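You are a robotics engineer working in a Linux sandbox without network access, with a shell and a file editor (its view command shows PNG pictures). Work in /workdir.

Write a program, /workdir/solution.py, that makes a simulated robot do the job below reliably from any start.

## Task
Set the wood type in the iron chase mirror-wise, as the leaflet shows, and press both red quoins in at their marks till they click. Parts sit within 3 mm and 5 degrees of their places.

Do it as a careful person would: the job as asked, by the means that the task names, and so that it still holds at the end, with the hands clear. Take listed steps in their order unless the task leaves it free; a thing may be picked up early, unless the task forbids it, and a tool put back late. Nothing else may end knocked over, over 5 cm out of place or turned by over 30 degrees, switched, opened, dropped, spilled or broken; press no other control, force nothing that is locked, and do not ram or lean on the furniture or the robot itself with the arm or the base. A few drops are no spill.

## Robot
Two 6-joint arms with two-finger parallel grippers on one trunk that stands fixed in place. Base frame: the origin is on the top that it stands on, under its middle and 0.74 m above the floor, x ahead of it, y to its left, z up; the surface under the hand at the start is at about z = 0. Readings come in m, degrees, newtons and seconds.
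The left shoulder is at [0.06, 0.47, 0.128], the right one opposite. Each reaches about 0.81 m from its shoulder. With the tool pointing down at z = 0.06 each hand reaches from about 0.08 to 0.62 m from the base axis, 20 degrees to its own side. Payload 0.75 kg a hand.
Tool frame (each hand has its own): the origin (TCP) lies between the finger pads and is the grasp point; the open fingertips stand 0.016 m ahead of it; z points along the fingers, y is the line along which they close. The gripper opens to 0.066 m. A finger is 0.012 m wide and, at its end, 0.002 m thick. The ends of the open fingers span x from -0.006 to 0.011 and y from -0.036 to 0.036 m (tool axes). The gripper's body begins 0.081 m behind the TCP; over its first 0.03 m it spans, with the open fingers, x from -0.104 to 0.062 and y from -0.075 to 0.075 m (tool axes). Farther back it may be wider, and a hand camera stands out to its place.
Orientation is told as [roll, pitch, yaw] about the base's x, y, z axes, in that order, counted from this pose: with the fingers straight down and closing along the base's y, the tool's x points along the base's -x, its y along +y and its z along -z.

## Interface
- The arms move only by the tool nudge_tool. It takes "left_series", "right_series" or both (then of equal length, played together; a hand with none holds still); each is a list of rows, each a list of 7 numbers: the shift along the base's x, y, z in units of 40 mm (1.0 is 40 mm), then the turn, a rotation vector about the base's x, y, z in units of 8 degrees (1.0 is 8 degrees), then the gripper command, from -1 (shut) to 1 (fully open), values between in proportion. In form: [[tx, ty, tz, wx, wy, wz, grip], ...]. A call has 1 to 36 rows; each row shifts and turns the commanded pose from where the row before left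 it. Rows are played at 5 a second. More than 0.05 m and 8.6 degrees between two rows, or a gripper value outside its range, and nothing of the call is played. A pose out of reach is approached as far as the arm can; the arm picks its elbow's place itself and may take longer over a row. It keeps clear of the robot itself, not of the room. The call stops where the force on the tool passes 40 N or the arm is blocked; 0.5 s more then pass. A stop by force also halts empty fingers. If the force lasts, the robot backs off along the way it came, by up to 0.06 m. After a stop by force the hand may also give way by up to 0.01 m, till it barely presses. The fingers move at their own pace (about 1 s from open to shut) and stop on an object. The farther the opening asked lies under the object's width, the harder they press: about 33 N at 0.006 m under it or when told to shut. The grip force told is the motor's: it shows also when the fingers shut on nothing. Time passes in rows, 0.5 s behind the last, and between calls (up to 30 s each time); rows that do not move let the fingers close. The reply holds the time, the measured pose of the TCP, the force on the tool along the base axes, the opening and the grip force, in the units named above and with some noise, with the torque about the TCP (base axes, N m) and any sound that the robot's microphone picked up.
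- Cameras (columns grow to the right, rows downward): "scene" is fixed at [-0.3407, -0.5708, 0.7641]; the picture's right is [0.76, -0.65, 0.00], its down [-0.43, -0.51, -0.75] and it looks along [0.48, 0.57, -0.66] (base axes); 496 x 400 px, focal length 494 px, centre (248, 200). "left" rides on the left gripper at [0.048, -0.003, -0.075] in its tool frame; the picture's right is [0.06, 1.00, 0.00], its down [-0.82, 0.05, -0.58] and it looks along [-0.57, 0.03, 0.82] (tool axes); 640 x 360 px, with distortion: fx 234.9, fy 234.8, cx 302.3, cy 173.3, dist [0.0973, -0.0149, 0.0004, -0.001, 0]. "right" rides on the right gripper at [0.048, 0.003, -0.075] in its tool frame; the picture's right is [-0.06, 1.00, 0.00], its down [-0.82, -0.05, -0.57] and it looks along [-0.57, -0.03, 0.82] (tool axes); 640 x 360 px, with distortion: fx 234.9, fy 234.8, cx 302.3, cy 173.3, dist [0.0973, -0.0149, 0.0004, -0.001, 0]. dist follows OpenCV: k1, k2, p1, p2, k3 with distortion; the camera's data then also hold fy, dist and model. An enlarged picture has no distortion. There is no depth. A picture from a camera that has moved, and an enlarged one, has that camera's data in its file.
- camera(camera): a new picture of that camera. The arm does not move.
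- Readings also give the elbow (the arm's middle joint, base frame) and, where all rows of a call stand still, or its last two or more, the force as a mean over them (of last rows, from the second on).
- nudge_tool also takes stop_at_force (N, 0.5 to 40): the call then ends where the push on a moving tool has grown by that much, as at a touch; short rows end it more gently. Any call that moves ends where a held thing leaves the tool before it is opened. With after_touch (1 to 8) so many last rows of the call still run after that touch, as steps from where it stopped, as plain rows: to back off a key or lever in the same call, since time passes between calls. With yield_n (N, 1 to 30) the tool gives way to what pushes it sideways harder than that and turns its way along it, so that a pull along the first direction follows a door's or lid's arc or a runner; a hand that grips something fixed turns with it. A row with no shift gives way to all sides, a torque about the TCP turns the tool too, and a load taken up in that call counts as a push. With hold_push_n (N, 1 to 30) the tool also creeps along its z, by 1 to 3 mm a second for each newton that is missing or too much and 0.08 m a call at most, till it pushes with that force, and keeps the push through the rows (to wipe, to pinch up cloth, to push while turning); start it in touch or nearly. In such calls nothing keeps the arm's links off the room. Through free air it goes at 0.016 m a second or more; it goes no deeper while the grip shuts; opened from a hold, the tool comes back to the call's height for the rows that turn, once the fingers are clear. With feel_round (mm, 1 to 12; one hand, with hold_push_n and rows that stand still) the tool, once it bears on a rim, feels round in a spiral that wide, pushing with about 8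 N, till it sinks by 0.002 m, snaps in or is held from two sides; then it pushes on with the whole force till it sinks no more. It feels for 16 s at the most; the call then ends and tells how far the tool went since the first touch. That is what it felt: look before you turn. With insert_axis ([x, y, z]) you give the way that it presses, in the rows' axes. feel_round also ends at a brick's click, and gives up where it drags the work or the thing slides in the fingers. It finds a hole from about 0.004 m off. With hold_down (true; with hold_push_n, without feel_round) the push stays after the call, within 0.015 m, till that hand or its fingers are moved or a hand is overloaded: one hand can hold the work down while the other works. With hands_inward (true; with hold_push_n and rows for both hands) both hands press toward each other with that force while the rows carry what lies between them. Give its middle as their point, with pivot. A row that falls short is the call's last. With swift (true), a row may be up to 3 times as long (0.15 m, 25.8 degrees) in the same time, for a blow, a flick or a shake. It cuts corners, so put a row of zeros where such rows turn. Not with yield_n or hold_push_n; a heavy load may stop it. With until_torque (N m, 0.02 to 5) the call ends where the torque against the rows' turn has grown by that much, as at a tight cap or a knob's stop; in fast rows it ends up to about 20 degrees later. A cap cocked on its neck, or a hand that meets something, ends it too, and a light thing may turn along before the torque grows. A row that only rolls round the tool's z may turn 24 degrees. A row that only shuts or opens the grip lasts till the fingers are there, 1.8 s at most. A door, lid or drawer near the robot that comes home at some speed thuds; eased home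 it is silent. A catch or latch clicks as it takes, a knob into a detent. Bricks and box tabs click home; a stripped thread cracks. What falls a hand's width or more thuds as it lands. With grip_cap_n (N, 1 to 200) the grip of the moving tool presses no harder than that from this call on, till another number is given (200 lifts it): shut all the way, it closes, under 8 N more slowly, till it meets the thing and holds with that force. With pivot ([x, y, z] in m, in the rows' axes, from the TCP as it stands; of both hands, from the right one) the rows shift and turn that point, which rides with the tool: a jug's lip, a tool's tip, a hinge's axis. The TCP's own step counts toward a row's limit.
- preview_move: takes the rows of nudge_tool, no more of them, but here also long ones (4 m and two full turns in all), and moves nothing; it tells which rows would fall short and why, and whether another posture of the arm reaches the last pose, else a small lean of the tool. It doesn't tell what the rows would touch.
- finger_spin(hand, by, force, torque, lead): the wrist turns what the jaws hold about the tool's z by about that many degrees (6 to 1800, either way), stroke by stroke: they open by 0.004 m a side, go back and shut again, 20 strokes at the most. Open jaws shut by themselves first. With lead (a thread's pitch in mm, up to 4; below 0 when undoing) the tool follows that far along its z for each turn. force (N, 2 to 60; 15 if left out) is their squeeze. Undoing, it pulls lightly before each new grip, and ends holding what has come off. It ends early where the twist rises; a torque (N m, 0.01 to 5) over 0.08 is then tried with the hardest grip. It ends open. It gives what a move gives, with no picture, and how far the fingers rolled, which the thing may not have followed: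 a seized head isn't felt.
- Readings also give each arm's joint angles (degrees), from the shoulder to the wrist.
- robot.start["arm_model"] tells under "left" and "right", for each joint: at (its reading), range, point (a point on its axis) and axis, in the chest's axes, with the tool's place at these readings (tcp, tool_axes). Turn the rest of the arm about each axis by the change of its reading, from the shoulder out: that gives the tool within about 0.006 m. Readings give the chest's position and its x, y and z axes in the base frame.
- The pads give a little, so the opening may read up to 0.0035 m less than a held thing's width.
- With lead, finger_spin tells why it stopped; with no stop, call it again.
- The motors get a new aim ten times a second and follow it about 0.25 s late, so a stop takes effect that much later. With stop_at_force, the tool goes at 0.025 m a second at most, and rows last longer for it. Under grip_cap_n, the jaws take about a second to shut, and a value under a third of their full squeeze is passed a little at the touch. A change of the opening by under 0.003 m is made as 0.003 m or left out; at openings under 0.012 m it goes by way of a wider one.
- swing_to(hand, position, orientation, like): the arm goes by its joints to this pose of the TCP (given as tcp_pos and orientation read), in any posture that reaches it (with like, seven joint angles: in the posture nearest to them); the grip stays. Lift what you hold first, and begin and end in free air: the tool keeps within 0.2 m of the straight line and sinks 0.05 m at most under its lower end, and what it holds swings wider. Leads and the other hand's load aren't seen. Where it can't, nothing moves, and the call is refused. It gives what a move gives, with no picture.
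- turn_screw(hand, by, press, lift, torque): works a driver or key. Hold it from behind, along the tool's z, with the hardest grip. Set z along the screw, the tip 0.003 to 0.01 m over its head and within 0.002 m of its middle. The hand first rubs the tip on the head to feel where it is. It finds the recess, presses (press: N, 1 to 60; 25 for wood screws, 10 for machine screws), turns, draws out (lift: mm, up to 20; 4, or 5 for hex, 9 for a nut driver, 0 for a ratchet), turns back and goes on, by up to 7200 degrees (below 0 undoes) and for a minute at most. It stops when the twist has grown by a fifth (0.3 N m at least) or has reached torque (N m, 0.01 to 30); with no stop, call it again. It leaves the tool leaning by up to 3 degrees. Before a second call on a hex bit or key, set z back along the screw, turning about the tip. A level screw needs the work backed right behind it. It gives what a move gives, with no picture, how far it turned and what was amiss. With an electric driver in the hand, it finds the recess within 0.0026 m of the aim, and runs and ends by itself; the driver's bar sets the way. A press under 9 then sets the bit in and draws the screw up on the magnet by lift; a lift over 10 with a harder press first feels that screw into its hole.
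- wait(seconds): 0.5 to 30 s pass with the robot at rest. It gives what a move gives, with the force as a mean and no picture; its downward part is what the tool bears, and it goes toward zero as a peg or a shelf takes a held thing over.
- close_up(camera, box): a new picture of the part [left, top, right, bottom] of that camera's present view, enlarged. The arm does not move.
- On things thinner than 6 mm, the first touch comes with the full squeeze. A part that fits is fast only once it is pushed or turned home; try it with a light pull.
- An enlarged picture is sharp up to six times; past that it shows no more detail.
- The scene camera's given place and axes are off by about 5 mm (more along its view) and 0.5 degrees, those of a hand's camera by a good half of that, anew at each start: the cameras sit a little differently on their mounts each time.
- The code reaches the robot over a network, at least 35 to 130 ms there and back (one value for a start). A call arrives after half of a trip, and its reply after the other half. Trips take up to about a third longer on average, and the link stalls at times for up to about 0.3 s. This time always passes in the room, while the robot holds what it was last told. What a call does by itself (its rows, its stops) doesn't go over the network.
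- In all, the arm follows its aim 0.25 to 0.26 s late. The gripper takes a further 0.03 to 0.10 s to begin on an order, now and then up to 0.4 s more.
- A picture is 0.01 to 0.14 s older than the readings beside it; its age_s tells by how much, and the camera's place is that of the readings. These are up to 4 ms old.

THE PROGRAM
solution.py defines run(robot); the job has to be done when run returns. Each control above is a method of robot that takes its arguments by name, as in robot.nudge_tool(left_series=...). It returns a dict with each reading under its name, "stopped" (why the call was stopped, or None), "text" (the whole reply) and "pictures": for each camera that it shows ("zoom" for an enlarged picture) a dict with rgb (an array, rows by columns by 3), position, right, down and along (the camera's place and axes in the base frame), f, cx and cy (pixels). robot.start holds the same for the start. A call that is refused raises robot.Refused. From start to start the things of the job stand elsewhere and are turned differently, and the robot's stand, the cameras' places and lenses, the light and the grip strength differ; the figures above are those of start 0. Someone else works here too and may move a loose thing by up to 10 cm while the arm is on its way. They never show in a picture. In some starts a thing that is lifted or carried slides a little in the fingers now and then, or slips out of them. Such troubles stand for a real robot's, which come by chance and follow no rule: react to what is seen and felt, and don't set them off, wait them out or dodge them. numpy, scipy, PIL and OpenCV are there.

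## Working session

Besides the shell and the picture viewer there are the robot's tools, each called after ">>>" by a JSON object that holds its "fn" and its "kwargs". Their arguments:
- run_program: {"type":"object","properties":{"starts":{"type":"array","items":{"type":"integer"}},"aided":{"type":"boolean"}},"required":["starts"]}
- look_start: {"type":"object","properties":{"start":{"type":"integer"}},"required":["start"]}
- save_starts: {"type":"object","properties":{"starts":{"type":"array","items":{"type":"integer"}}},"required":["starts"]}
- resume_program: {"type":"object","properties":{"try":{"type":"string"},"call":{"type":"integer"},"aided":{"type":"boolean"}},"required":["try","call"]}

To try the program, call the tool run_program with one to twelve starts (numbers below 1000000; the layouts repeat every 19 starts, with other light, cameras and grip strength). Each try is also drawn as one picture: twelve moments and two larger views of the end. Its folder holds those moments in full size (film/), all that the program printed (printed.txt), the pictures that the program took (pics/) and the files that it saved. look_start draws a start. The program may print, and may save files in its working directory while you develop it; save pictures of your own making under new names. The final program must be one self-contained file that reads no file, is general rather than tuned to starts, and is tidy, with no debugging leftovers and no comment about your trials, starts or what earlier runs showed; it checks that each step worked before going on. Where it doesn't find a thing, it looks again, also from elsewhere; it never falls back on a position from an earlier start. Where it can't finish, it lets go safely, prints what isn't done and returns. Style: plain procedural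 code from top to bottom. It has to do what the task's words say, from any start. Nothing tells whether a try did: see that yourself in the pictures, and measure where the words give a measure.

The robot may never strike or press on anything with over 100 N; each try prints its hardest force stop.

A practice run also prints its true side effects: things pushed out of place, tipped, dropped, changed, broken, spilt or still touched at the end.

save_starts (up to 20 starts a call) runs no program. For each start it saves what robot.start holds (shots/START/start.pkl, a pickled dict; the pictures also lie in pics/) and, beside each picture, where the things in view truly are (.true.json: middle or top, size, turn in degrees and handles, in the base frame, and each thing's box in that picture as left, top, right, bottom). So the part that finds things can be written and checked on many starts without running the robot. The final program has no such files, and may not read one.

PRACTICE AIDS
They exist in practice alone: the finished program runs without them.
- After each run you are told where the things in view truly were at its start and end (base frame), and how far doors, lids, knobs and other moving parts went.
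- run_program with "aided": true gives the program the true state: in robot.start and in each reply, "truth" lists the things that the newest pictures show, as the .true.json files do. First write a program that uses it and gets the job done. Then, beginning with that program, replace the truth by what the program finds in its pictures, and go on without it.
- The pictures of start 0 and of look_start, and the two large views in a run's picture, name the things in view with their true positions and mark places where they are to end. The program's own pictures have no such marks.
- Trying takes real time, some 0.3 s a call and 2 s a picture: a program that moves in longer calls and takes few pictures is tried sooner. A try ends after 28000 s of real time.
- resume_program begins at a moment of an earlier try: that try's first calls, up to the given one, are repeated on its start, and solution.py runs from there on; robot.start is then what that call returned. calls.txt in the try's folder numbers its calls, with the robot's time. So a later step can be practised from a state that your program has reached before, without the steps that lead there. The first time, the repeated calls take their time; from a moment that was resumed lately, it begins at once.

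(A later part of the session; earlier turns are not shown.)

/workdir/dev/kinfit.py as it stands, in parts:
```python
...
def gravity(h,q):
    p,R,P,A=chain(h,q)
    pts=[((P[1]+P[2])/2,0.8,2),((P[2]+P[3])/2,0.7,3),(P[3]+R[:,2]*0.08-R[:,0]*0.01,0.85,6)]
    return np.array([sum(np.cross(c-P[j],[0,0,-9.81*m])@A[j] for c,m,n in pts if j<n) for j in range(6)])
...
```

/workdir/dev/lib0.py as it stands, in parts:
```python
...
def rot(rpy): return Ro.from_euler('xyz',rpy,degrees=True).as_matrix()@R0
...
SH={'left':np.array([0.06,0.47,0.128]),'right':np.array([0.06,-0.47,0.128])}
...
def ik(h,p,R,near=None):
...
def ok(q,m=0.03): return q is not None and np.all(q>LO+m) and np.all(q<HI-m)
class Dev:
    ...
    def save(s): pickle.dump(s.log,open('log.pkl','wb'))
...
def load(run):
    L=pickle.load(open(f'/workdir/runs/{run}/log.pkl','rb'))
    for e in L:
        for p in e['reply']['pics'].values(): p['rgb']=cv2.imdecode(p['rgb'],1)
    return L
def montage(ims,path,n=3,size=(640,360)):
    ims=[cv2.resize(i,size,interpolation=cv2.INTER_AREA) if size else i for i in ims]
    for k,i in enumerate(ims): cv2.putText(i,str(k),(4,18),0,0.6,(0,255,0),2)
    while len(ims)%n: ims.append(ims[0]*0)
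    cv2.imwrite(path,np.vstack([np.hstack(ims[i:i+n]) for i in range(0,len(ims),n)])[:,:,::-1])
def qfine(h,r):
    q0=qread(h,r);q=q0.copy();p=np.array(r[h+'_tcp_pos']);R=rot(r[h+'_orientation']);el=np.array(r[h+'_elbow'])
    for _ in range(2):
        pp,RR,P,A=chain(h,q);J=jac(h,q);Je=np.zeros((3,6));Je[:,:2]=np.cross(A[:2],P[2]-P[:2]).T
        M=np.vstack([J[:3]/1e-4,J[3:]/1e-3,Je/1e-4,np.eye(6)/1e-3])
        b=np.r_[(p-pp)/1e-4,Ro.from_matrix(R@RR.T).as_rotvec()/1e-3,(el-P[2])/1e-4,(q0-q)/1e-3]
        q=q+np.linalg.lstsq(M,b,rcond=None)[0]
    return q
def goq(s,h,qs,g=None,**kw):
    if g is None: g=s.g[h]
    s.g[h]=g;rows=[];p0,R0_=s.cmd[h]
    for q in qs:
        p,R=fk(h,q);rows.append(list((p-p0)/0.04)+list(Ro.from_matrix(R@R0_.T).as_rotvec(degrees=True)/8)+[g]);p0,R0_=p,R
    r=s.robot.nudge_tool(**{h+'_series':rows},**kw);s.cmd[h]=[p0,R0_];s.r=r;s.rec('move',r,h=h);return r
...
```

```bash
cd /workdir; cat dev/vis.py; cat dev/bundle2.py; cat dev/kinfit.py
```

```text
import numpy as np, cv2
from scipy.spatial.transform import Rotation
def pose(p=(0,0,0),R=None):
    T=np.eye(4);T[:3,3]=p
    if R is not None: T[:3,:3]=R
    return T
def inv(T): return pose(-T[:3,:3].T@T[:3,3],T[:3,:3].T)
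def apply(T,P): return np.asarray(P)@T[:3,:3].T+T[:3,3]
def twist(x): return pose(x[:3],Rotation.from_rotvec(x[3:]).as_matrix())
def untwist(T): return np.r_[T[:3,3],Rotation.from_matrix(T[:3,:3]).as_rotvec()]
def adjoint(T):
    R,p=T[:3,:3],T[:3,3]
    A=np.zeros((6,6));A[:3,:3]=A[3:,3:]=R;A[:3,3:]=np.cross(p,R.T).T
    return A
def campose(pic):
    U,_,V=np.linalg.svd(np.array([pic['right'],pic['down'],pic['along']]).T)
    return pose(np.array(pic['position'])*1000,U@V)
def project(pic,P):
    z=np.maximum(P[...,2],1.0);x=P[...,0]/z;y=P[...,1]/z
    if 'dist' in pic:
        k1,k2,p1,p2,_=pic['dist'];r=np.minimum(x*x+y*y,4.0);g=1+k1*r+k2*r*r
        x,y=x*g+2*p1*x*y+p2*(r+2*x*x),y*g+p1*(r+2*y*y)+2*p2*x*y
    return np.stack([x*pic['f']+pic['cx']-.5,y*pic.get('fy',pic['f'])+pic['cy']-.5],-1)
def rays(pic,uv):
    uv=np.asarray(uv,float).reshape(-1,2)
    xy=(uv+.5-[pic['cx'],pic['cy']])/[pic['f'],pic.get('fy',pic['f'])]
    P=np.c_[xy,np.ones(len(xy))]
    if 'dist' in pic:
        for _ in range(12): P[:,:2]+=0.75*(uv-project(pic,P*100))/pic['f']
    return P
def prism(poly,z0,z1,T=None):
    poly=np.array(poly,float);n=len(poly)
    d=np.roll(poly,-1,0)-poly
    N=np.c_[d[:,1],-d[:,0],np.zeros(n)];N/=np.linalg.norm(N,axis=1)[:,None]
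    lo=np.c_[poly,np.full(n,z0)];hi=np.c_[poly,np.full(n,z1)];up=np.tile([0,0,1.],(n,1))
    planes=np.r_[np.c_[N,(N*lo).sum(1)],[[0,0,1,z1],[0,0,-1,-z0]]]
    edges=np.r_[np.stack([hi,np.roll(hi,-1,0),N,up],1),np.stack([lo,np.roll(lo,-1,0),N,-up],1),np.stack([lo,hi,N,np.roll(N,1,0)],1)]
    if T is not None:
        planes=move_planes(T,planes);edges=edges@T[:3,:3].T;edges[:,:2]+=T[:3,3]
    return planes,edges
def rect(x0,x1,y0,y1): return [(x0,y0),(x1,y0),(x1,y1),(x0,y1)]
def move_planes(T,pl):
    N=pl[:,:3]@T[:3,:3].T
    return np.c_[N,pl[:,3]+N@T[:3,3]]
def sample(edges,step,counts=None):
    out=[];idx=[]
    for k,(a,b,n1,n2) in enumerate(edges):
        L=np.linalg.norm(b-a);n=max(1,int(round(L/step))) if counts is None else counts[k]
        t=(np.arange(n)[:,None]+.5)/n
        out.append(np.stack([a+t*(b-a)]+[np.tile(v,(n,1)) for v in((b-a)/L,n1,n2)],1));idx+= [k]*n
    return np.concatenate(out),np.array(idx)
def hidden(P,eye,solids,grow):
    out=np.zeros(len(P),bool)
    for pl in solids:
        a=P@pl[:,:3].T-pl[:,3]-grow;b=pl[:,:3]@eye-pl[:,3]-grow
        with np.errstate(divide='ignore',invalid='ignore'): t=a/(a-b)
        enter=np.where((a>0)&(b<=0),t,0).max(1);leave=np.where((a<=0)&(b>0),t,1).min(1)
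        out|=(enter<leave)&~((a>0)&(b>0)).any(1)
    return out
def visible(pic,T,S,solids,mask=None):
    eye=inv(T)[:3,3];P=S[:,0];v=eye-P;v/=np.linalg.norm(v,axis=1)[:,None]
    ok=np.maximum((v*S[:,2]).sum(1),(v*S[:,3]).sum(1))>0.05
    Q=apply(T,P);uv=project(pic,Q);h,w=pic['rgb'].shape[:2]
    ok&=(Q[:,2]>20)&(uv[:,0]>3)&(uv[:,0]<w-4)&(uv[:,1]>3)&(uv[:,1]<h-4)&(np.hypot(Q[:,0],Q[:,1])<1.6*Q[:,2])
    if mask is not None: ok[ok]=~mask[uv[ok,1].astype(int),uv[ok,0].astype(int)]
    ok[ok]=~hidden(P[ok],eye,solids,-0.1)
    return ok
def normals(pic,T,S):
    uv=project(pic,apply(T,S[:,0]));t=project(pic,apply(T,S[:,0]+0.1*S[:,1]))-uv
    t/=np.linalg.norm(t,axis=1)[:,None]+1e-9
    return uv,np.c_[t[:,1],-t[:,0]]
def peaks(pic,uv,n,reach,keep=4):
    if 'img' not in pic: pic['img']=cv2.GaussianBlur(pic['rgb'].astype(np.float32),(0,0),0.7)
    s=np.arange(-reach-1.5,reach+1.6,0.5);t=np.c_[-n[:,1],n[:,0]]
    prof=0
    for o in(-2,-1,0,1,2):
        X=(uv[:,None]+s[None,:,None]*n[:,None]+o*t[:,None]).astype(np.float32)
        prof=prof+cv2.remap(pic['img'],X[...,0],X[...,1],cv2.INTER_LINEAR,borderMode=cv2.BORDER_REPLICATE)/5
    g=np.linalg.norm(prof[:,2:]-prof[:,:-2],axis=2)/3**.5
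    level=prof[:,1:-1].mean(2)
    m=g[:,1:-1];top=(m>g[:,:-2])&(m>=g[:,2:])
    off=s[2:-2]+0.25*(g[:,2:]-g[:,:-2])/np.maximum(2*m-g[:,2:]-g[:,:-2],1e-6)
    power=np.where(top,m/(1.0+0.02*level[:,1:-1]),0)
    best=np.argsort(-power,1)[:,:keep];row=np.arange(len(uv))[:,None]
    power=power[row,best]
    return off[row,best],np.clip((power-1)/3,0,1)
def fit(pic,T0,S,solids,spread,mask=None,reaches=(8,4,2),z=None,dbg=None):
    z=np.zeros(spread.shape[1]) if z is None else z.copy()
    H=np.eye(len(z));good=0;seen=0
    for reach in reaches:
        T=T0@twist(spread@z)
        vis=visible(pic,T,S,solids,mask);V=S[vis]
        if len(V)<6: return dict(T=T,z=z,H=H,good=0,seen=0,share=0)
        uv,n=normals(pic,T,V);off,power=peaks(pic,uv,n,reach)
        at=(uv*n).sum(1)[:,None]+off
        J=np.stack([((project(pic,apply(T@twist(c*0.01),V[:,0]))-uv)*n).sum(1)*100 for c in spread.T],1)
        for sigma in np.geomspace(reach*0.6,max(0.5,reach*0.15),6):
            r=at-(project(pic,apply(T0@twist(spread@z),V[:,0]))*n).sum(1)[:,None]
            like=power*np.exp(-.5*(r/sigma)**2)
            w=like/(like.sum(1,keepdims=True)+0.2)
            W=w.sum(1)/(4*sigma**2);b=(w*r).sum(1)/(4*sigma**2)
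            H=J.T@(J*W[:,None])+np.eye(len(z))
            z=z+np.linalg.solve(H,J.T@b-z)
        good=like.max(1).sum();seen=len(V)
    return dict(T=T0@twist(spread@z),z=z,H=H,good=good,seen=seen,share=good/seen,vis=vis,n=n,at=(w*at).sum(1)/(w.sum(1)+1e-9),w=w.sum(1),hit=like.max(1))
def edge_maps(pic,blur):
    g=np.log(cv2.GaussianBlur(pic['rgb'].astype(np.float32),(0,0),1.0)+25)
    gx=cv2.Sobel(g,-1,1,0)/8;gy=cv2.Sobel(g,-1,0,1)/8
    k=(gx*gx+gy*gy).argmax(2)[...,None];gx=np.take_along_axis(gx,k,2)[...,0];gy=np.take_along_axis(gy,k,2)[...,0]
    m=np.clip((np.hypot(gx,gy)-0.02)/0.06,0,1);a=np.arctan2(gy,gx)
    out=[]
    for i in range(8):
        e=(m*np.cos(a-i*np.pi/8)**16).astype(np.float32)
        e=cv2.dilate(e,cv2.getStructuringElement(cv2.MORPH_ELLIPSE,(2*int(blur/2)+1,)*2))
        out.append(cv2.GaussianBlur(e,(0,0),blur*0.6))
    return np.array(out)
def search(pic,T0,S,solids,spread,mask=None,blur=6,count=4000,tries=6,reaches=(12,8,4,2)):
    maps=edge_maps(pic,blur);h,w=maps.shape[1:]
    if mask is not None: maps[:,mask]=0.15
    V=S[visible(pic,T0,S,solids)];V=V[::max(1,len(V)//200)]
    if len(V)<6: return dict(good=0,seen=0,share=0,T=T0)
    _,n=normals(pic,T0,V);k=np.round(np.arctan2(n[:,1],n[:,0])/np.pi*8).astype(int)%8
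    Z=np.random.default_rng(0).normal(size=(count,spread.shape[1]))*1.1
    X=Z@spread.T
    P=np.einsum('kij,nj->kni',Rotation.from_rotvec(X[:,3:]).as_matrix(),V[:,0])+X[:,None,:3]
    uv=project(pic,apply(T0,P));u=np.round(uv[...,0]).astype(int);v=np.round(uv[...,1]).astype(int)
    inside=(u>=0)&(u<w)&(v>=0)&(v<h)
    score=np.where(inside,maps[k,v.clip(0,h-1),u.clip(0,w-1)],0.15).mean(1)
    fits=[fit(pic,T0,S,solids,spread,mask,reaches,Z[i]) for i in np.argsort(-score)[:tries]]
    return max(fits,key=lambda f:f['good']-0.3*f['seen']-f['z']@f['z'])
def draw(pic,T,S,solids,mask=None,f=None,k=2,im=None,gamma=0.6):
    if im is None: im=cv2.resize(((pic['rgb']/255.)**gamma*255).astype(np.uint8),None,fx=k,fy=k,interpolation=cv2.INTER_CUBIC)
    vis=f['vis'] if f and 'vis' in f else visible(pic,T,S,solids,mask)
    uv=project(pic,apply(T,S[vis,0]))
    for i,p in enumerate(uv):
        c=(0,255,255) if not f or 'hit' not in f else (0,255,0) if f['hit'][i]>0.4 else (255,0,0)
        cv2.circle(im,tuple(np.round(((p+.5)*k-.5)*8).astype(int).tolist()),8,c,-1,cv2.LINE_AA,3)
    return im
import sys; sys.path.insert(0,'/workdir/dev')
from kinfit import *
G={'a': 61.26,'an':61.26, 'b': 86.48, 'h': 9.95, 'oa': 77.53,'oan':77.53, 'ob': 102.65, 'pa': 82.44, 'pb': 120.0, 'lx': -52.38, 'lh': 9.0, 'l1': 14.98, 'l2': 21.5, 'l3': 68.5, 'l4': 75.15, 'my': 45.37, 'mw': 5.31, 'mx0': -74.04, 'mx1': -64.47, 'ph': 10.0,'cx':1.5,'cz':3,'lc':2,'lz':4}
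YZX=pose(R=np.array([[0,0,1],[1,0,0],[0,1,0.]]))   # polygon in (y,z), drawn out along x
XZY=pose(R=np.array([[1,0,0],[0,0,-1],[0,1,0.]]))  # polygon in (x,z), drawn out along -y
def chase(g):
    a,an,b,h=g['a'],g['an'],g['b'],g['h'];E=[]
    solids=[prism(r,-1,h)[0] for r in(rect(a,g['oa'],-g['ob'],g['ob']),rect(-g['oan'],g['oa'],b,g['ob']),rect(-g['oan'],g['oa'],-g['ob'],-b))]
    s,e=prism([(-g['oan'],0),(-an,0),(-an,h-g['cz']),(-an-g['cx'],h),(-g['oan'],h)],-b,b,XZY);solids.append(s);E.append(e[12:14])
    e=prism(rect(-an,a,-b,b),0,h)[1];e[:,2]*=-1;e[4:8,3]=e[4:8,2];E.append(e[[0,1,2,4,5,6,7]])
    e=prism(rect(-g['oan'],g['oa'],-g['ob'],g['ob']),0,h)[1];e[4:8,3]=e[4:8,2];E.append(e[:8])
    s,e=prism(rect(-g['pa'],g['pa'],-g['pb'],g['pb']),-g['ph'],0);E.append(e[:8]);solids.append(s)
    lh,lc,lz=g['lh'],g['lc'],g['lz']
    for y0,y1 in((g['l1'],g['l2']),(g['l4'],g['l3']),(-g['l1'],-g['l2']),(-g['l4'],-g['l3'])):
        sg=np.sign(y1-y0);poly=[(y0,0),(y1,0),(y1,lh-lz),(y1-sg*lc,lh),(y0,lh)][::int(sg)]
        s,e=prism(poly,-an,g['lx'],YZX);solids.append(s);E.append(e[[0,1,2,3,4,10,11,12,13,14]])
    for y in(g['my'],-g['my']):
        E.append(prism([(g['mx0'],y+g['mw']),(g['mx0'],y-g['mw']),(g['mx1'],y)],h-1,h+.1)[1][:3])
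    return solids,np.concatenate(E)
def getq(h,pic,last,M):
    T=campose(pic)@inv(M[h]);q=qread(h,last)
    for _ in range(2):
        F=FK(h,q);J=jac(h,q)*1e4;r=np.r_[(T[:3,3]-F[:3,3])/1000,Ro.from_matrix(T[:3,:3]@F[:3,:3].T).as_rotvec()]*1e4
        q=q+np.linalg.solve(J.T@J+np.eye(6)*1e6,J.T@r+1e6*(qread(h,last)-q))
    return q
def calib(h,M,qs,Ts,W0,extra=None):
    k=0 if extra is None else extra.shape[2]
    def model(x,i):
        dq=x[3:9]/100+(extra[i]@x[15:]/100 if k else 0)
        return inv(FK(h,qs[i]+dq)@M@twist(x[9:15]/[1,1,1,100,100,100]))@pose(W0+[x[0],x[1],0],Rz(x[2]/100))
    x=np.zeros(15+k);n=len(qs)
    res=lambda x:np.array([untwist(M@Ts[i]@inv(model(x,i))@inv(M))*[1,1,1,200,200,200] for i in range(n)])
    for it in range(3):
        r=res(x);J=np.stack([(res(x+0.01*e)-r).ravel()*100 for e in np.eye(len(x))],1);dx=np.zeros(len(x))
        for j in range(8):
            rr=(r.ravel()+J@dx).reshape(-1,6);w=np.repeat(1/(1+(rr**2).sum(1)/(1 if it or j else 1e4)),6)
            dx=-np.linalg.solve(J.T@(J*w[:,None])+np.eye(len(x))*0.003,J.T@(w*r.ravel())+0.003*x)
        x+=dx
    return x,res(x),[model(x,i) for i in range(n)]
if __name__=='__main__':
    L=load('005_start0');masks=pickle.load(open('dev/masks.pkl','rb'));_,Ts=pickle.load(open('dev/b5.pkl','rb'));M=mounts(L)
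    items=[];k=0
    for i,e in enumerate(L):
        if e['kind']=='cam' and e['c']!='scene' and k<72:
            pic=e['reply']['pics'][e['c']];q=getq(e['c'],pic,e['last'],M);items.append([pic,masks[e['c']],Ts[2*k][0],q,e])
            z=L[i+1]['reply']['pics']['zoom'];h,w=z['rgb'].shape[:2]
            uv=project(pic,rays(z,np.mgrid[:h,:w][::-1].reshape(2,-1).T)*100).astype(np.float32).reshape(h,w,2)
            m=cv2.remap(masks[e['c']].astype(np.uint8),uv[...,0],uv[...,1],cv2.INTER_NEAREST)>0
            items.append([z,m,Ts[2*k+1][0],getq(e['c'],z,e['last'],M),e]);k+=1
    keys=[k for k in G if k!='pb']
    _,E=chase(G);S,idx=sample(E,3);counts=np.bincount(idx)
    for it in range(10):
        if it in(0,4,8):
            for h,part in(('left',items[:72]),('right',items[72:])):
                x,r,Tm=calib(h,M[h],[m[3] for m in part],[m[2] for m in part],np.array([282,2,10.]))
                print(h,x.round(2),np.median(np.abs(r),0).round(2)*1.48)
                for m,T in zip(part,Tm): m[2]=T
        solids,E=chase(G);S,_=sample(E,3,counts)
        dS=[sample(chase({**G,k:G[k]+0.01})[1],3,counts)[0][:,0] for k in keys]
        A=np.eye(len(keys))*0.1;B=np.zeros(len(keys));sh=[];res=[]
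        for m in items:
            pic,mask,T=m[:3]
            spread=adjoint(inv(T))@np.diag([1,1,1,.005,.005,.005])
            f=fit(pic,T,S,solids,spread,mask,(8,5) if it<3 else (5,3));m[2]=T=f['T'];sh.append(f['share'])
            if f['share']<0.4: continue
            V=S[f['vis'],0];n=f['n'];uv=project(pic,apply(T,V));r=f['at']-(uv*n).sum(1);w=f['w']
            Jp=np.stack([((project(pic,apply(T@twist(c*0.01),V))-uv)*n).sum(1)*100 for c in spread.T],1)
            Jg=np.stack([((project(pic,apply(T,d[f['vis']]))-uv)*n).sum(1)*100 for d in dS],1)
            Hp=np.linalg.inv(Jp.T@(Jp*w[:,None])+np.eye(6)*0.1);X=Jg.T@(Jp*w[:,None])
            A+=Jg.T@(Jg*w[:,None])-X@Hp@X.T;B+=Jg.T@(w*r)-X@Hp@(Jp.T@(w*r));res.append(np.sqrt((w*r*r).sum()/w.sum()))
        d=np.linalg.solve(A,B)
        for k,x in zip(keys,d): G[k]+=x*1.3
        if it%3==0:print(it,np.mean(sh).round(3),np.min(sh).round(2),np.mean(res).round(3),{k:round(float(v),2) for k,v in G.items()})
    pickle.dump((G,[(m[2],m[3],m[3]-ik(m[4]['c'],*m[4]['cmd'][m[4]['c']])) for m in items],M),open('dev/b6.pkl','wb'))
    ims=[]
    for k in (17,19,47,39):
        pic,mask,T=items[k][:3];f=fit(pic,T,S,solids,adjoint(inv(T))@np.diag([1,1,1,.005,.005,.005]),mask,(3,2));ims.append(draw(pic,f['T'],S,solids,f=f,k=1.5))
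    montage(ims,'view/a.png',2,(960,540))
import sys; sys.path.insert(0,'/workdir/dev')
from lib0 import *
from vis import *
from scipy.optimize import least_squares
def tool_read(h,r): return pose(np.array(r[h+'_tcp_pos'])*1000,rot(r[h+'_orientation']))
def FK(h,q):
    p,R=fk(h,q);return pose(p*1000,R)
def mounts(L):
    M={}
    for h in SH:
        X=[inv(tool_read(h,e['last']))@campose(e['reply']['pics'][h]) for e in L if e['kind']=='cam' and e['c']==h]
        M[h]=X[0]@twist(np.mean([untwist(inv(X[0])@x) for x in X],0))
    return M
def gravity(h,q):
    p,R,P,A=chain(h,q)
    pts=[((P[1]+P[2])/2,0.8,2),((P[2]+P[3])/2,0.7,3),(P[3]+R[:,2]*0.08-R[:,0]*0.01,0.85,6)]
    return np.array([sum(np.cross(c-P[j],[0,0,-9.81*m])@A[j] for c,m,n in pts if j<n) for j in range(6)])
if __name__=='__main__':
    L=load('005_start0');G,Ts=pickle.load(open('dev/b5.pkl','rb'));Ts=[t for t,k in Ts[::2]]
    M=mounts(L);print(M)
    D=[]
    for i,e in enumerate(L):
        if e['kind']=='cam' and e['c']!='scene' and len(D)<72:
            h=e['c'];T=campose(e['reply']['pics'][h])@inv(M[h]);q=qread(h,e['last'])
            for _ in range(2):
                F=FK(h,q);J=jac(h,q)*np.array([1e4,1e4,1e4,1e4,1e4,1e4])[:,None];r=np.r_[(T[:3,3]-F[:3,3])/1000,Ro.from_matrix(T[:3,:3]@F[:3,:3].T).as_rotvec()]*1e4
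                q=q+np.linalg.solve(J.T@J+np.eye(6)*1e6,J.T@r+1e6*(qread(h,e['last'])-q))
            prev=[x for x in L[:i] if x['kind']=='move'][-2]
            D.append((h,q,Ts[len(D)],q-ik(h,*e['cmd'][h]),np.sign(q-qread(h,prev['reply'])),q-qread(h,e['last'])))
    print(np.degrees(np.std([d[5] for d in D],0)),np.degrees(np.mean([d[5] for d in D],0)))
    for feat in ('none','grav','dir','err','grav+dir','grav+err'):
        def res(x):
            W=pose([293+x[0],12+x[1],10],Rz(x[2]/100));out=[]
            for h,q,T,e,s,_ in D:
                y=x[3:33] if h=='left' else x[33:]
                dq=y[:6]/100
                if 'grav' in feat: dq=dq+y[12:18]/100*gravity(h,q)
                if 'dir' in feat: dq=dq+y[18:24]/100*s
                if 'err' in feat: dq=dq+y[24:30]*e
                C=FK(h,q+dq)@M[h]@twist(y[6:12]/[1,1,1,100,100,100])
                r=untwist(T@inv(W)@C@inv(M[h])@pose([0,0,0])@M[h]);r=untwist(inv(M[h]@T@inv(W)@C@inv(M[h])));out.append(r*[1,1,1,200,200,200])
            return np.r_[np.concatenate(out),x*0.05]
        s=least_squares(res,np.zeros(63),loss='cauchy',f_scale=0.7)
        r=s.fun[:-63].reshape(-1,6)
        print(feat,'mad',np.median(np.abs(r),0)*1.48,'chase',s.x[:3])
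        for y in(s.x[3:33],s.x[33:]): print('  off',np.degrees(y[:6]/100).round(2),'mount',y[6:12].round(2),'g',np.degrees(y[12:18]/100).round(2),'dir',np.degrees(y[18:24]/100).round(2),'err',y[24:].round(2))
```

View /workdir/start0/pics/000_scene.png

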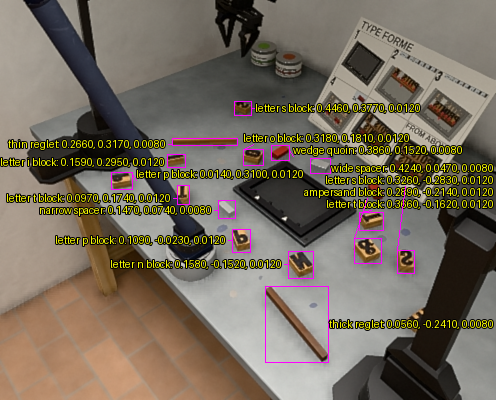

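```bash
cd /workdir; ls runs/003_start0/pics runs/004_start0/pics view | head -120; python3 -c "
import json,glob
d=json.load(open(glob.glob('shots/0/pics/*scene.true.json')[0]))
print(json.dumps(d)[:3000])"
```

```text
runs/003_start0/pics:
000_left.json
000_left.png
000_right.json
000_right.png
000_scene.json
000_scene.png
001_scene.json
001_scene.png
002_zoom.json
002_zoom.png
003_zoom.json
003_zoom.png
004_zoom.json
004_zoom.png
005_zoom.json
005_zoom.png
006_zoom.json
006_zoom.png
007_zoom.json
007_zoom.png
008_zoom.json
008_zoom.png
009_zoom.json
009_zoom.png
010_zoom.json
010_zoom.png

runs/004_start0/pics:
000_left.json
000_left.png
000_right.json
000_right.png
000_scene.json
000_scene.png
007_left.json
007_left.png
008_zoom.json
008_zoom.png
010_left.json
010_left.png
013_left.json
013_left.png
014_zoom.json
014_zoom.png
016_zoom.json
016_zoom.png
018_zoom.json
018_zoom.png
021_zoom.json
021_zoom.png
023_zoom.json
023_zoom.png
026_left.json
026_left.png
027_zoom.json
027_zoom.png

view:
a.png
m0.png
m1.png
{"time_s": 0.0, "things": [{"name": "letter p block", "centre": [0.109, -0.023, 0.012], "size": [0.028, 0.042, 0.023], "yaw": 157.0, "tilt": 0, "foot_top_z": [0.0, 0.023], "box": [232, 229, 250, 252]}, {"name": "letter o block", "centre": [0.318, 0.181, 0.012], "size": [0.031, 0.042, 0.023], "yaw": 28.0, "tilt": 0, "foot_top_z": [0.0, 0.023], "box": [243, 149, 263, 165]}, {"name": "letter t block", "centre": [0.366, -0.162, 0.012], "size": [0.025, 0.042, 0.023], "yaw": 69.0, "tilt": 0, "foot_top_z": [0.0, 0.023], "box": [359, 212, 383, 230]}, {"name": "letter s block", "centre": [0.446, 0.377, 0.012], "size": [0.026, 0.042, 0.023], "yaw": -167.0, "tilt": 0, "foot_top_z": [0.0, 0.023], "box": [234, 101, 251, 115]}, {"name": "wide spacer", "centre": [0.424, 0.047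, 0.008], "size": [0.026, 0.042, 0.016], "yaw": -162.0, "tilt": 0, "foot_top_z": [0.0, 0.016], "box": [310, 158, 330, 173]}, {"name": "ampersand block", "centre": [0.289, -0.214, 0.012], "size": [0.036, 0.042, 0.023], "yaw": 163.0, "tilt": 0, "foot_top_z": [0.0, 0.023], "box": [354, 238, 381, 263]}, {"name": "thin reglet", "centre": [0.266, 0.317, 0.008], "size": [0.172, 0.008, 0.016], "yaw": 141.0, "tilt": 0, "foot_top_z": [0.0, 0.016], "box": [172, 138, 237, 145]}, {"name": "letter p block", "centre": [0.014, 0.31, 0.012], "size": [0.028, 0.042, 0.023], "yaw": 65.0, "tilt": 0, "foot_top_z": [0.0, 0.023], "box": [111, 172, 132, 189]}, {"name": "letter r block", "centre": [0.504, -0.312, 0.012], "size": [0.03, 0.042, 0.023], "yaw": 177.0, "tilt": 0, "foot_top_z": [0.0, 0.023]}, {"name": "letter i block", "centre": [0.159, 0.295, 0.012], "size": [0.014, 0.042, 0.023], "yaw": -111.0, "tilt": 0, "foot_top_z": [0.0, 0.023], "box": [167, 154, 185, 167]}, {"name": "letter n block", "centre": [0.158, -0.152, 0.012], "size": [0.032, 0.042, 0.023], "yaw": -13.0, "tilt": 0, "foot_top_z": [0.0, 0.023], "box": [288, 251, 313, 278]}, {"name": "letter t block", "centre": [0.097, 0.174, 0.012], "size": [0.025, 0.042, 0.023], "yaw": 144.0, "tilt": 0, "foot_top_z": [0.0, 0.023], "box": [177, 185, 189, 204]}, {"name": "letter s block", "centre": [0.326, -0.283, 0.012], "size": [0.026, 0.042, 0.023], "yaw": 133.0, "tilt": 0, "foot_top_z": [0.0, 0.023], "box": [397, 250, 414, 273]}, {"name": "narrow spacer", "centre": [0.147, 0.074, 0.008], "size": [0.016, 0.042, 0.016], "yaw": 179.0, "tilt": 0, "foot_top_z": [0.0, 0.016], "box": [218, 200, 235, 218]}, {"name": "thick reglet", "centre": [0.056, -0.241, 0.008], "size": [0.172, 0.013, 0.016], "yaw": -98.0, "tilt": 0, "foot_top_z": [0.0, 0.016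], "box": [265, 286, 328, 362]}, {"name": "wedge quoin", "centre": [0.386, 0.152, 0.008], "size": [0.044, 0.016, 0.022], "yaw": -175.0, "tilt": 90, "foot_top_z": [0.0, 0.016], "box": [271, 145, 289, 160]}]}
```

```bash
cd /workdir; python3 -c "
import sys;sys.path.insert(0,'dev')
from lib0 import *
ims=[cv2.imread('runs/004_start0/pics/'+n+'.png')[:,:,::-1].copy() for n in ['007_left','008_zoom','013_left','014_zoom','018_zoom','023_zoom','026_left','027_zoom']]
montage(ims,'view/a.png',2)
"
```

```text
(no output)
```

View /workdir/view/a.png

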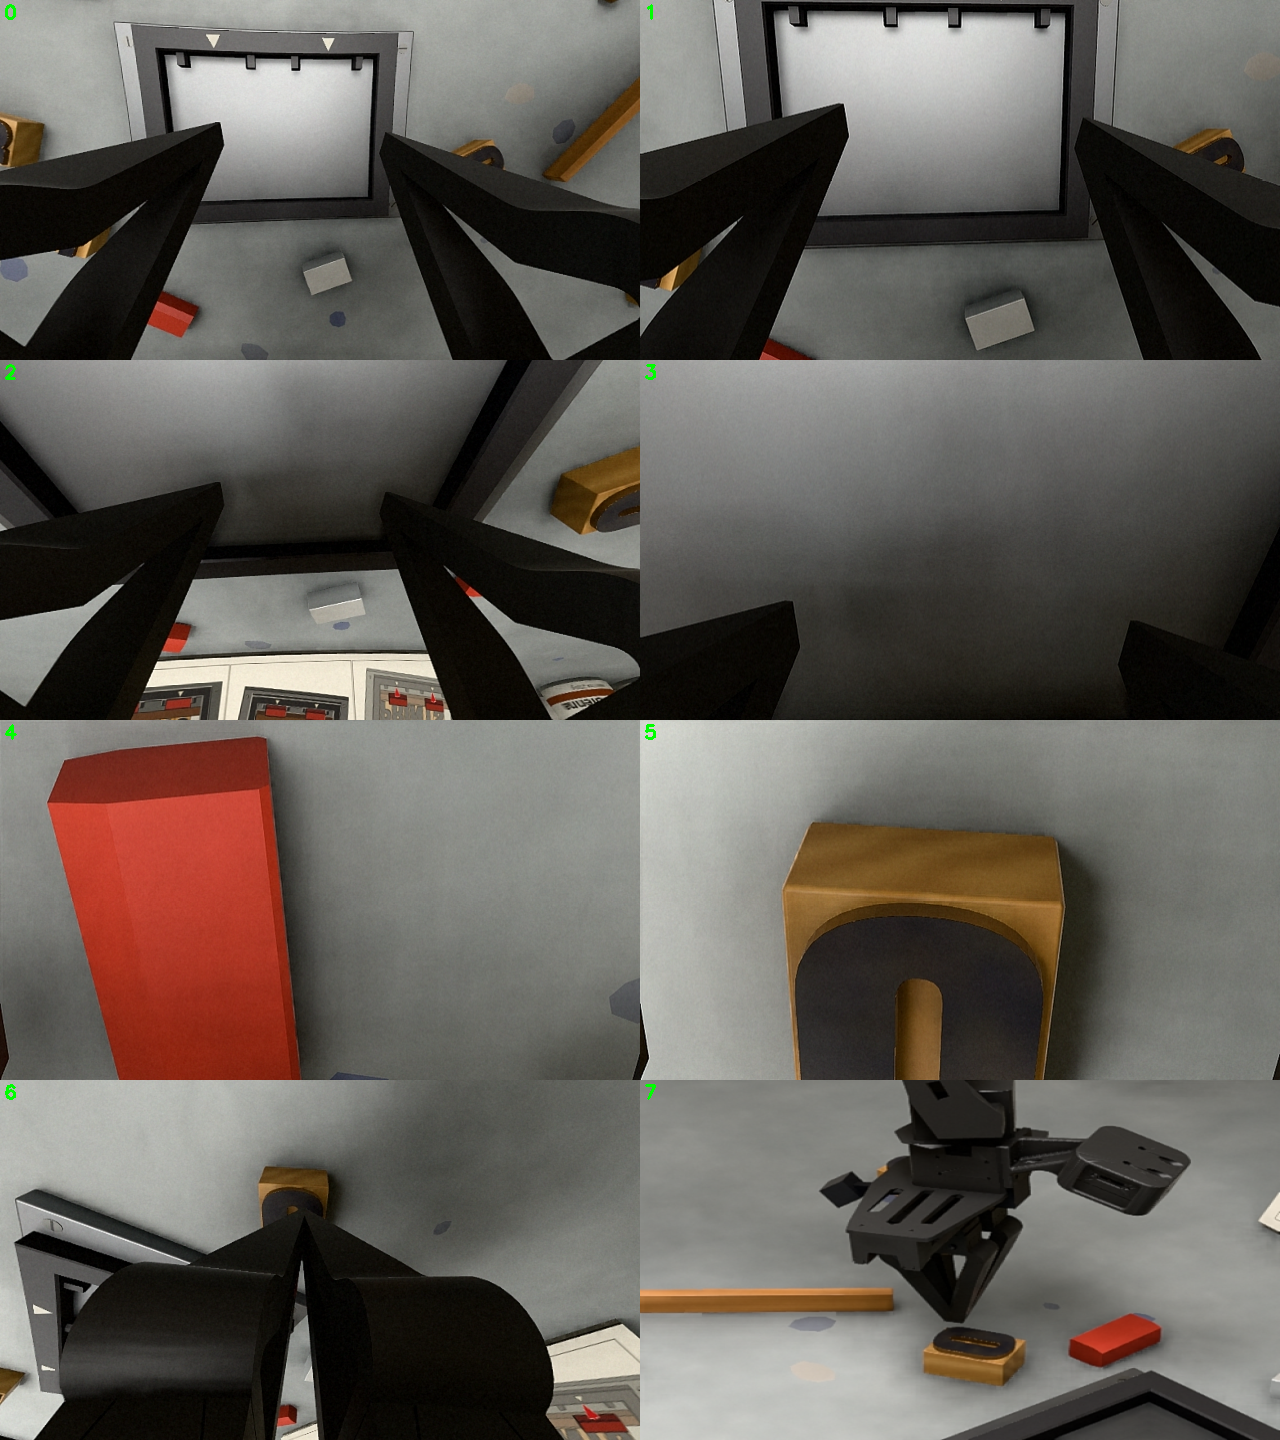

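```bash
cd /workdir; python3 -c "
import sys;sys.path.insert(0,'dev')
from lib0 import *
ims=[cv2.imread('runs/003_start0/pics/%03d_zoom.png'%n)[:,:,::-1].copy() for n in range(2,8)]
montage(ims,'view/a.png',3,(496,400))
"
```

```text
(no output)
```

View /workdir/view/a.png

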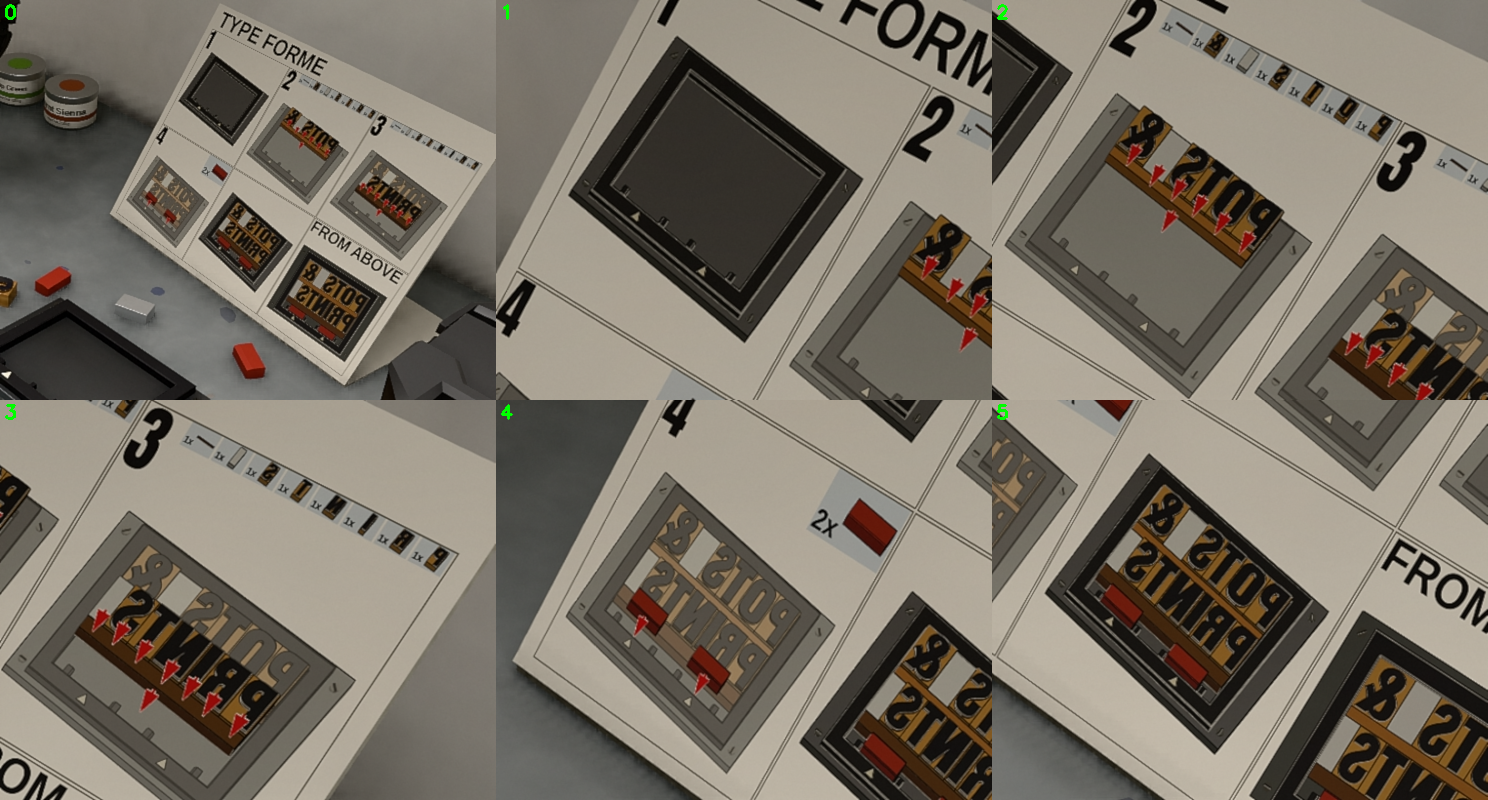

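```bash
cd /workdir; cat > solution.py <<'EOF'
import sys; sys.path.insert(0,'/workdir/dev')
from lib0 import *
def run(robot):
    d=Dev(robot);d.verbose=False;rng=np.random.default_rng(1)
    for h,s in(('left',1),('right',-1)):
        p=np.array([0.33,0.42*s,0.22]);o=[0,0,0]
        r=robot.swing_to(hand=h,position=list(p),orientation=o)
        print(r['text'][:300] if s>0 else '',np.degrees(qfine(h,r)-ik(h,p,rot(o))).round(2),r['time_s'])
        d.cmd[h]=[p,rot(o)];d.r=r
    r=robot.preview_move(left_series=[[1,0,0,0,0,0,1]]);print({k:v for k,v in r.items() if k!='truth'})
    r=robot.preview_move(left_series=[[-3,-5,-2,0,0,0,1],[-3,-5,-1,0,0,0,1]]);print(r['text'])
    for h,s in(('left',1),('right',-1)):
        q=ik(h,*d.cmd[h]);home=q.copy()
        for k in range(22):
            while True:
                p=np.array([rng.uniform(0.17,0.40),s*rng.uniform(-0.08,0.45),rng.uniform(0.09,0.14)])
                if k%2: p[:2]=[rng.uniform(0.24,0.33),rng.uniform(-0.08,0.08)]
                R=rot([rng.normal()*4,rng.normal()*4,rng.uniform(-180,180)]);t=ik(h,p,R)
                if ok(t,0.15) and t[2]>0.5 and np.hypot(*(p-SH[h])[:2])>0.22 and np.hypot(*p[:2])>0.24: break
            sg=rng.choice([-1,1],6)
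            for j in range(2):
                pre=t-sg*np.radians([2,3.5,2.5,2,2,2]) if j==0 else t+sg*np.radians([2,3.5,2.5,2,2,2])
                n=int(max(3,np.ceil(np.max(np.abs(pre-q)/np.radians([3,3,3,4,4,5])))))
                qs=[q+(pre-q)*(i+1)/n for i in range(n)]+[pre]*2+[pre+(t-pre)*(i+1)/3 for i in range(3)]+[t]*2
                while qs:
                    r=d.goq(h,qs[:36]);qs=qs[36:]
                    if r['stopped']: print(r['stopped'])
                d.log[-1]['sign']=sg*(1-2*j);q=t
        n=60;qs=[q+(home-q)*(i+1)/n for i in range(n)];d.goq(h,qs[:30]);d.goq(h,qs[30:])
    d.save()
EOF
```

```text
(no output)
```

>>> {"fn": "run_program", "kwargs": {"starts": [0,20]}}

```text
start 0: the program ran to its end; ended at 488 s after 114 calls; force stops 0; side effects: none; picture: runs/010_start0/film.png
truly, at the start (base frame, m): letter p block middle [0.109, -0.023, 0.012], turned 157.0 degrees; letter o block middle [0.318, 0.181, 0.012], turned 28.0 degrees; letter t block middle [0.366, -0.162, 0.012], turned 69.0 degrees; letter s block middle [0.446, 0.377, 0.012], turned -167.0 degrees; wide spacer middle [0.424, 0.047, 0.008], turned -162.0 degrees; ampersand block middle [0.289, -0.214, 0.012], turned 163.0 degrees; thin reglet middle [0.266, 0.317, 0.008], turned 141.0 degrees; letter p block middle [0.014, 0.31, 0.012], turned 65.0 degrees; letter r block middle [0.504, -0.312, 0.012], turned 177.0 degrees; letter i block middle [0.159, 0.295, 0.012], turned -111.0 degrees; letter n block middle [0.158, -0.152, 0.012], turned -13.0 degrees; letter t block middle [0.097, 0.174, 0.012], turned 144.0 degrees; letter s block middle [0.326, -0.283, 0.012], turned 133.0 degrees; narrow spacer middle [0.147, 0.074, 0.008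], turned 179.0 degrees; thick reglet middle [0.056, -0.241, 0.008], turned -98.0 degrees; wedge quoin middle [0.386, 0.152, 0.008], turned -175.0 degrees
truly, at the end (base frame, m): letter p block middle [0.109, -0.023, 0.012], turned 157.0 degrees; letter o block middle [0.318, 0.181, 0.012], turned 28.0 degrees; letter t block middle [0.366, -0.162, 0.012], turned 69.0 degrees; letter s block middle [0.446, 0.377, 0.012], turned -167.0 degrees; wide spacer middle [0.424, 0.047, 0.008], turned -162.0 degrees; ampersand block middle [0.289, -0.214, 0.012], turned 163.0 degrees; thin reglet middle [0.266, 0.317, 0.008], turned 141.0 degrees; letter p block middle [0.014, 0.31, 0.012], turned 65.0 degrees; letter r block middle [0.504, -0.312, 0.012], turned 177.0 degrees; letter i block middle [0.159, 0.295, 0.012], turned -111.0 degrees; letter n block middle [0.158, -0.152, 0.012], turned -13.0 degrees; letter t block middle [0.097, 0.174, 0.012], turned 144.0 degrees; letter s block middle [0.326, -0.283, 0.012], turned 133.0 degrees; narrow spacer middle [0.147, 0.074, 0.008], turned 179.0 degrees; thick reglet middle [0.056, -0.241, 0.008], turned -98.0 degrees; wedge quoin middle [0.386, 0.152, 0.008], turned -175.0 degrees
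time_s: 1.1
left_tcp_pos: [0.3333, 0.4189, 0.2128]
left_orientation: [0.4, 1.5, 0.1]
left_wrist_force: [8.7, -2.8, 2.4]
left_wrist_torque: [0.06, 0.05, 0.06]
left_width: 0.0661
left_grip_force: 0.0
left_joint angles: [10.7, -14.1, 0.0, 108.1, -0.1, 87.6, 10.7]
left_elbow: [0.0449, 0.473, 0.4328]
rig [-0.18  1.81 -0.3   0.11  0.11 -0.24] 1.1
 [-0.31  1.47 -0.15 -0.14 -0.4  -0.6 ] 2.1
{'stopped': None, 'text': 'every row is in reach', 'every row is in reach': '', 'pictures': {}}
every row is in reach

start 20: the program ran to its end; ended at 496 s after 114 calls; force stops 0; side effects: none; picture: runs/010_start20/film.png
truly, at the start (base frame, m): letter p block middle [0.139, -0.233, 0.012], turned -25.0 degrees; letter o block middle [0.191, 0.216, 0.012], turned 89.0 degrees; letter t block middle [0.452, -0.183, 0.012], turned 75.0 degrees; wide spacer middle [0.335, 0.281, 0.008], turned 119.0 degrees; ampersand block middle [0.174, -0.119, 0.012], turned 169.0 degrees; thin reglet middle [0.403, 0.249, 0.008], turned 90.0 degrees; letter p block middle [0.305, 0.199, 0.012], turned -90.0 degrees; letter r block middle [0.148, 0.0, 0.012], turned 123.0 degrees; letter i block middle [0.273, 0.293, 0.012], turned -33.0 degrees; letter n block middle [0.454, -0.032, 0.012], turned 158.0 degrees; letter t block middle [0.048, 0.106, 0.012], turned 30.0 degrees; letter s block middle [0.21, -0.272, 0.012], turned 113.0 degrees; narrow spacer middle [0.082, 0.216, 0.008], turned -137.0 degrees; thick reglet middle [0.416, -0.308, 0.008], turned 169.0 degrees; wedge quoin middle [0.43, 0.098, 0.008], turned -100.0 degrees; wedge quoin middle [0.448, -0.108, 0.008], turned 113.0 degrees
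truly, at the end (base frame, m): letter p block middle [0.139, -0.233, 0.012], turned -25.0 degrees; letter o block middle [0.191, 0.216, 0.012], turned 89.0 degrees; letter t block middle [0.452, -0.183, 0.012], turned 75.0 degrees; wide spacer middle [0.335, 0.281, 0.008], turned 119.0 degrees; ampersand block middle [0.174, -0.119, 0.012], turned 169.0 degrees; thin reglet middle [0.403, 0.249, 0.008], turned 90.0 degrees; letter p block middle [0.305, 0.199, 0.012], turned -90.0 degrees; letter r block middle [0.148, 0.0, 0.012], turned 123.0 degrees; letter i block middle [0.273, 0.293, 0.012], turned -33.0 degrees; letter n block middle [0.454, -0.032, 0.012], turned 158.0 degrees; letter t block middle [0.048, 0.106, 0.012], turned 30.0 degrees; letter s block middle [0.21, -0.272, 0.012], turned 113.0 degrees; narrow spacer middle [0.082, 0.216, 0.008], turned -137.0 degrees; thick reglet middle [0.416, -0.308, 0.008], turned 169.0 degrees; wedge quoin middle [0.43, 0.098, 0.008], turned -100.0 degrees; wedge quoin middle [0.448, -0.108, 0.008], turned 113.0 degrees
time_s: 1.2
left_tcp_pos: [0.3316, 0.4186, 0.2148]
left_orientation: [0.3, 1.3, 0.0]
left_wrist_force: [8.1, -2.1, 4.7]
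left_wrist_torque: [0.1, 0.22, 0.02]
left_width: 0.066
left_grip_force: 0.1
left_joint angles: [10.7, -14.6, 0.0, 108.2, 0.0, 87.7, 10.6]
left_elbow: [0.0421, 0.473, 0.433]
right_t [-0.21  1.3  -0.2  -0.01  0.25 -0.16] 1.2
 [ 0.09  1.5  -0.17  0.1   0.17  0.04] 3.7
{'stopped': None, 'text': 'every row is in reach', 'every row is in reach': '', 'pictures': {}}
every row is in reach
```

```bash
cd /workdir; cat > dev/band.py <<'EOF'
import sys; sys.path.insert(0,'/workdir/dev')
from kinfit import *
ims=[]
for run in ('010_start0','010_start20'):
    L=[e for e in load(run) if 'sign' in e]
    row=[]
    for h in SH:
        E=[e for e in L if e['h']==h]
        Q=np.array([qfine(h,e['reply']) for e in E]);D=np.degrees(Q-[ik(h,*e['cmd'][h]) for e in E]);S=np.array([e['sign'] for e in E]);Gv=np.array([gravity(h,q) for q in Q])
        print(run,h)
        tiles=[]
        for j in range(6):
            g=Gv[:,j]
            A=np.c_[np.ones(len(g)),-S[:,j],g-g.mean(),-S[:,j]*(np.abs(g)-np.abs(g).mean())]
            if j in(0,5):A=A[:,:2]
            x=np.linalg.lstsq(A,D[:,j],rcond=None)[0];r=D[:,j]-A@x
            print('  ',j,x.round(3),'res',r.std().round(3),'g',g.mean().round(2),g.std().round(2))
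            im=np.full((200,250,3),255,np.uint8);X=Q[:,j];X=(X-X.min())/np.ptp(X)
            cv2.line(im,(0,130),(250,130),(200,200,200))
            for a,b,s in zip(X,D[:,j],S[:,j]): cv2.circle(im,(int(10+230*a),int(130-50*b)),2,(255,0,0) if s>0 else (0,0,255),-1)
            cv2.rectangle(im,(0,0),(249,199),(0,0,0));tiles.append(im)
        ims.append(np.hstack(tiles))
cv2.imwrite('view/a.png',np.vstack(ims))
EOF
python3 dev/band.py
```

```text
010_start0 left
   0 [0.069 0.154] res 0.086 g 0.0 0.0
   1 [1.129 1.2   0.134 0.076] res 0.219 g 6.86 1.81
   2 [ 0.6    0.322  1.755 -0.177] res 0.387 g 3.4 0.13
   3 [ 0.019  0.162  0.223 -0.094] res 0.112 g -0.0 0.07
   4 [-0.007  0.181 -0.263 -0.14 ] res 0.315 g -0.02 0.09
   5 [0.153 0.189] res 0.167 g -0.0 0.01
010_start0 right
   0 [-0.185  0.184] res 0.108 g 0.0 0.0
   1 [1.461 1.055 0.115 0.099] res 0.196 g 6.27 2.09
   2 [ 0.595  0.35   0.682 -0.508] res 0.249 g 3.35 0.12
   3 [-0.009  0.118 -0.043  0.452] res 0.102 g 0.0 0.08
   4 [-0.48   0.148 -0.916 -0.945] res 0.303 g -0.04 0.06
   5 [-0.253  0.201] res 0.184 g 0.0 0.0
010_start20 left
   0 [0.068 0.135] res 0.108 g 0.0 0.0
   1 [1.104 1.06  0.154 0.079] res 0.202 g 6.86 1.81
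   2 [ 0.513  0.384  0.977 -0.018] res 0.363 g 3.4 0.13
   3 [0.011 0.137 0.482 0.459] res 0.137 g -0.0 0.07
   4 [ 0.044  0.147  0.081 -0.691] res 0.26 g -0.02 0.09
   5 [0.147 0.237] res 0.188 g -0.0 0.01
010_start20 right
   0 [-0.185  0.162] res 0.083 g 0.0 0.0
   1 [1.496 1.134 0.12  0.091] res 0.195 g 6.27 2.1
   2 [ 0.586  0.407  0.696 -0.24 ] res 0.276 g 3.35 0.12
   3 [ 0.005  0.11   0.422 -0.955] res 0.12 g 0.0 0.08
   4 [-0.459  0.195 -1.327 -0.088] res 0.329 g -0.04 0.06
   5 [-0.295  0.109] res 0.161 g 0.0 0.0
```

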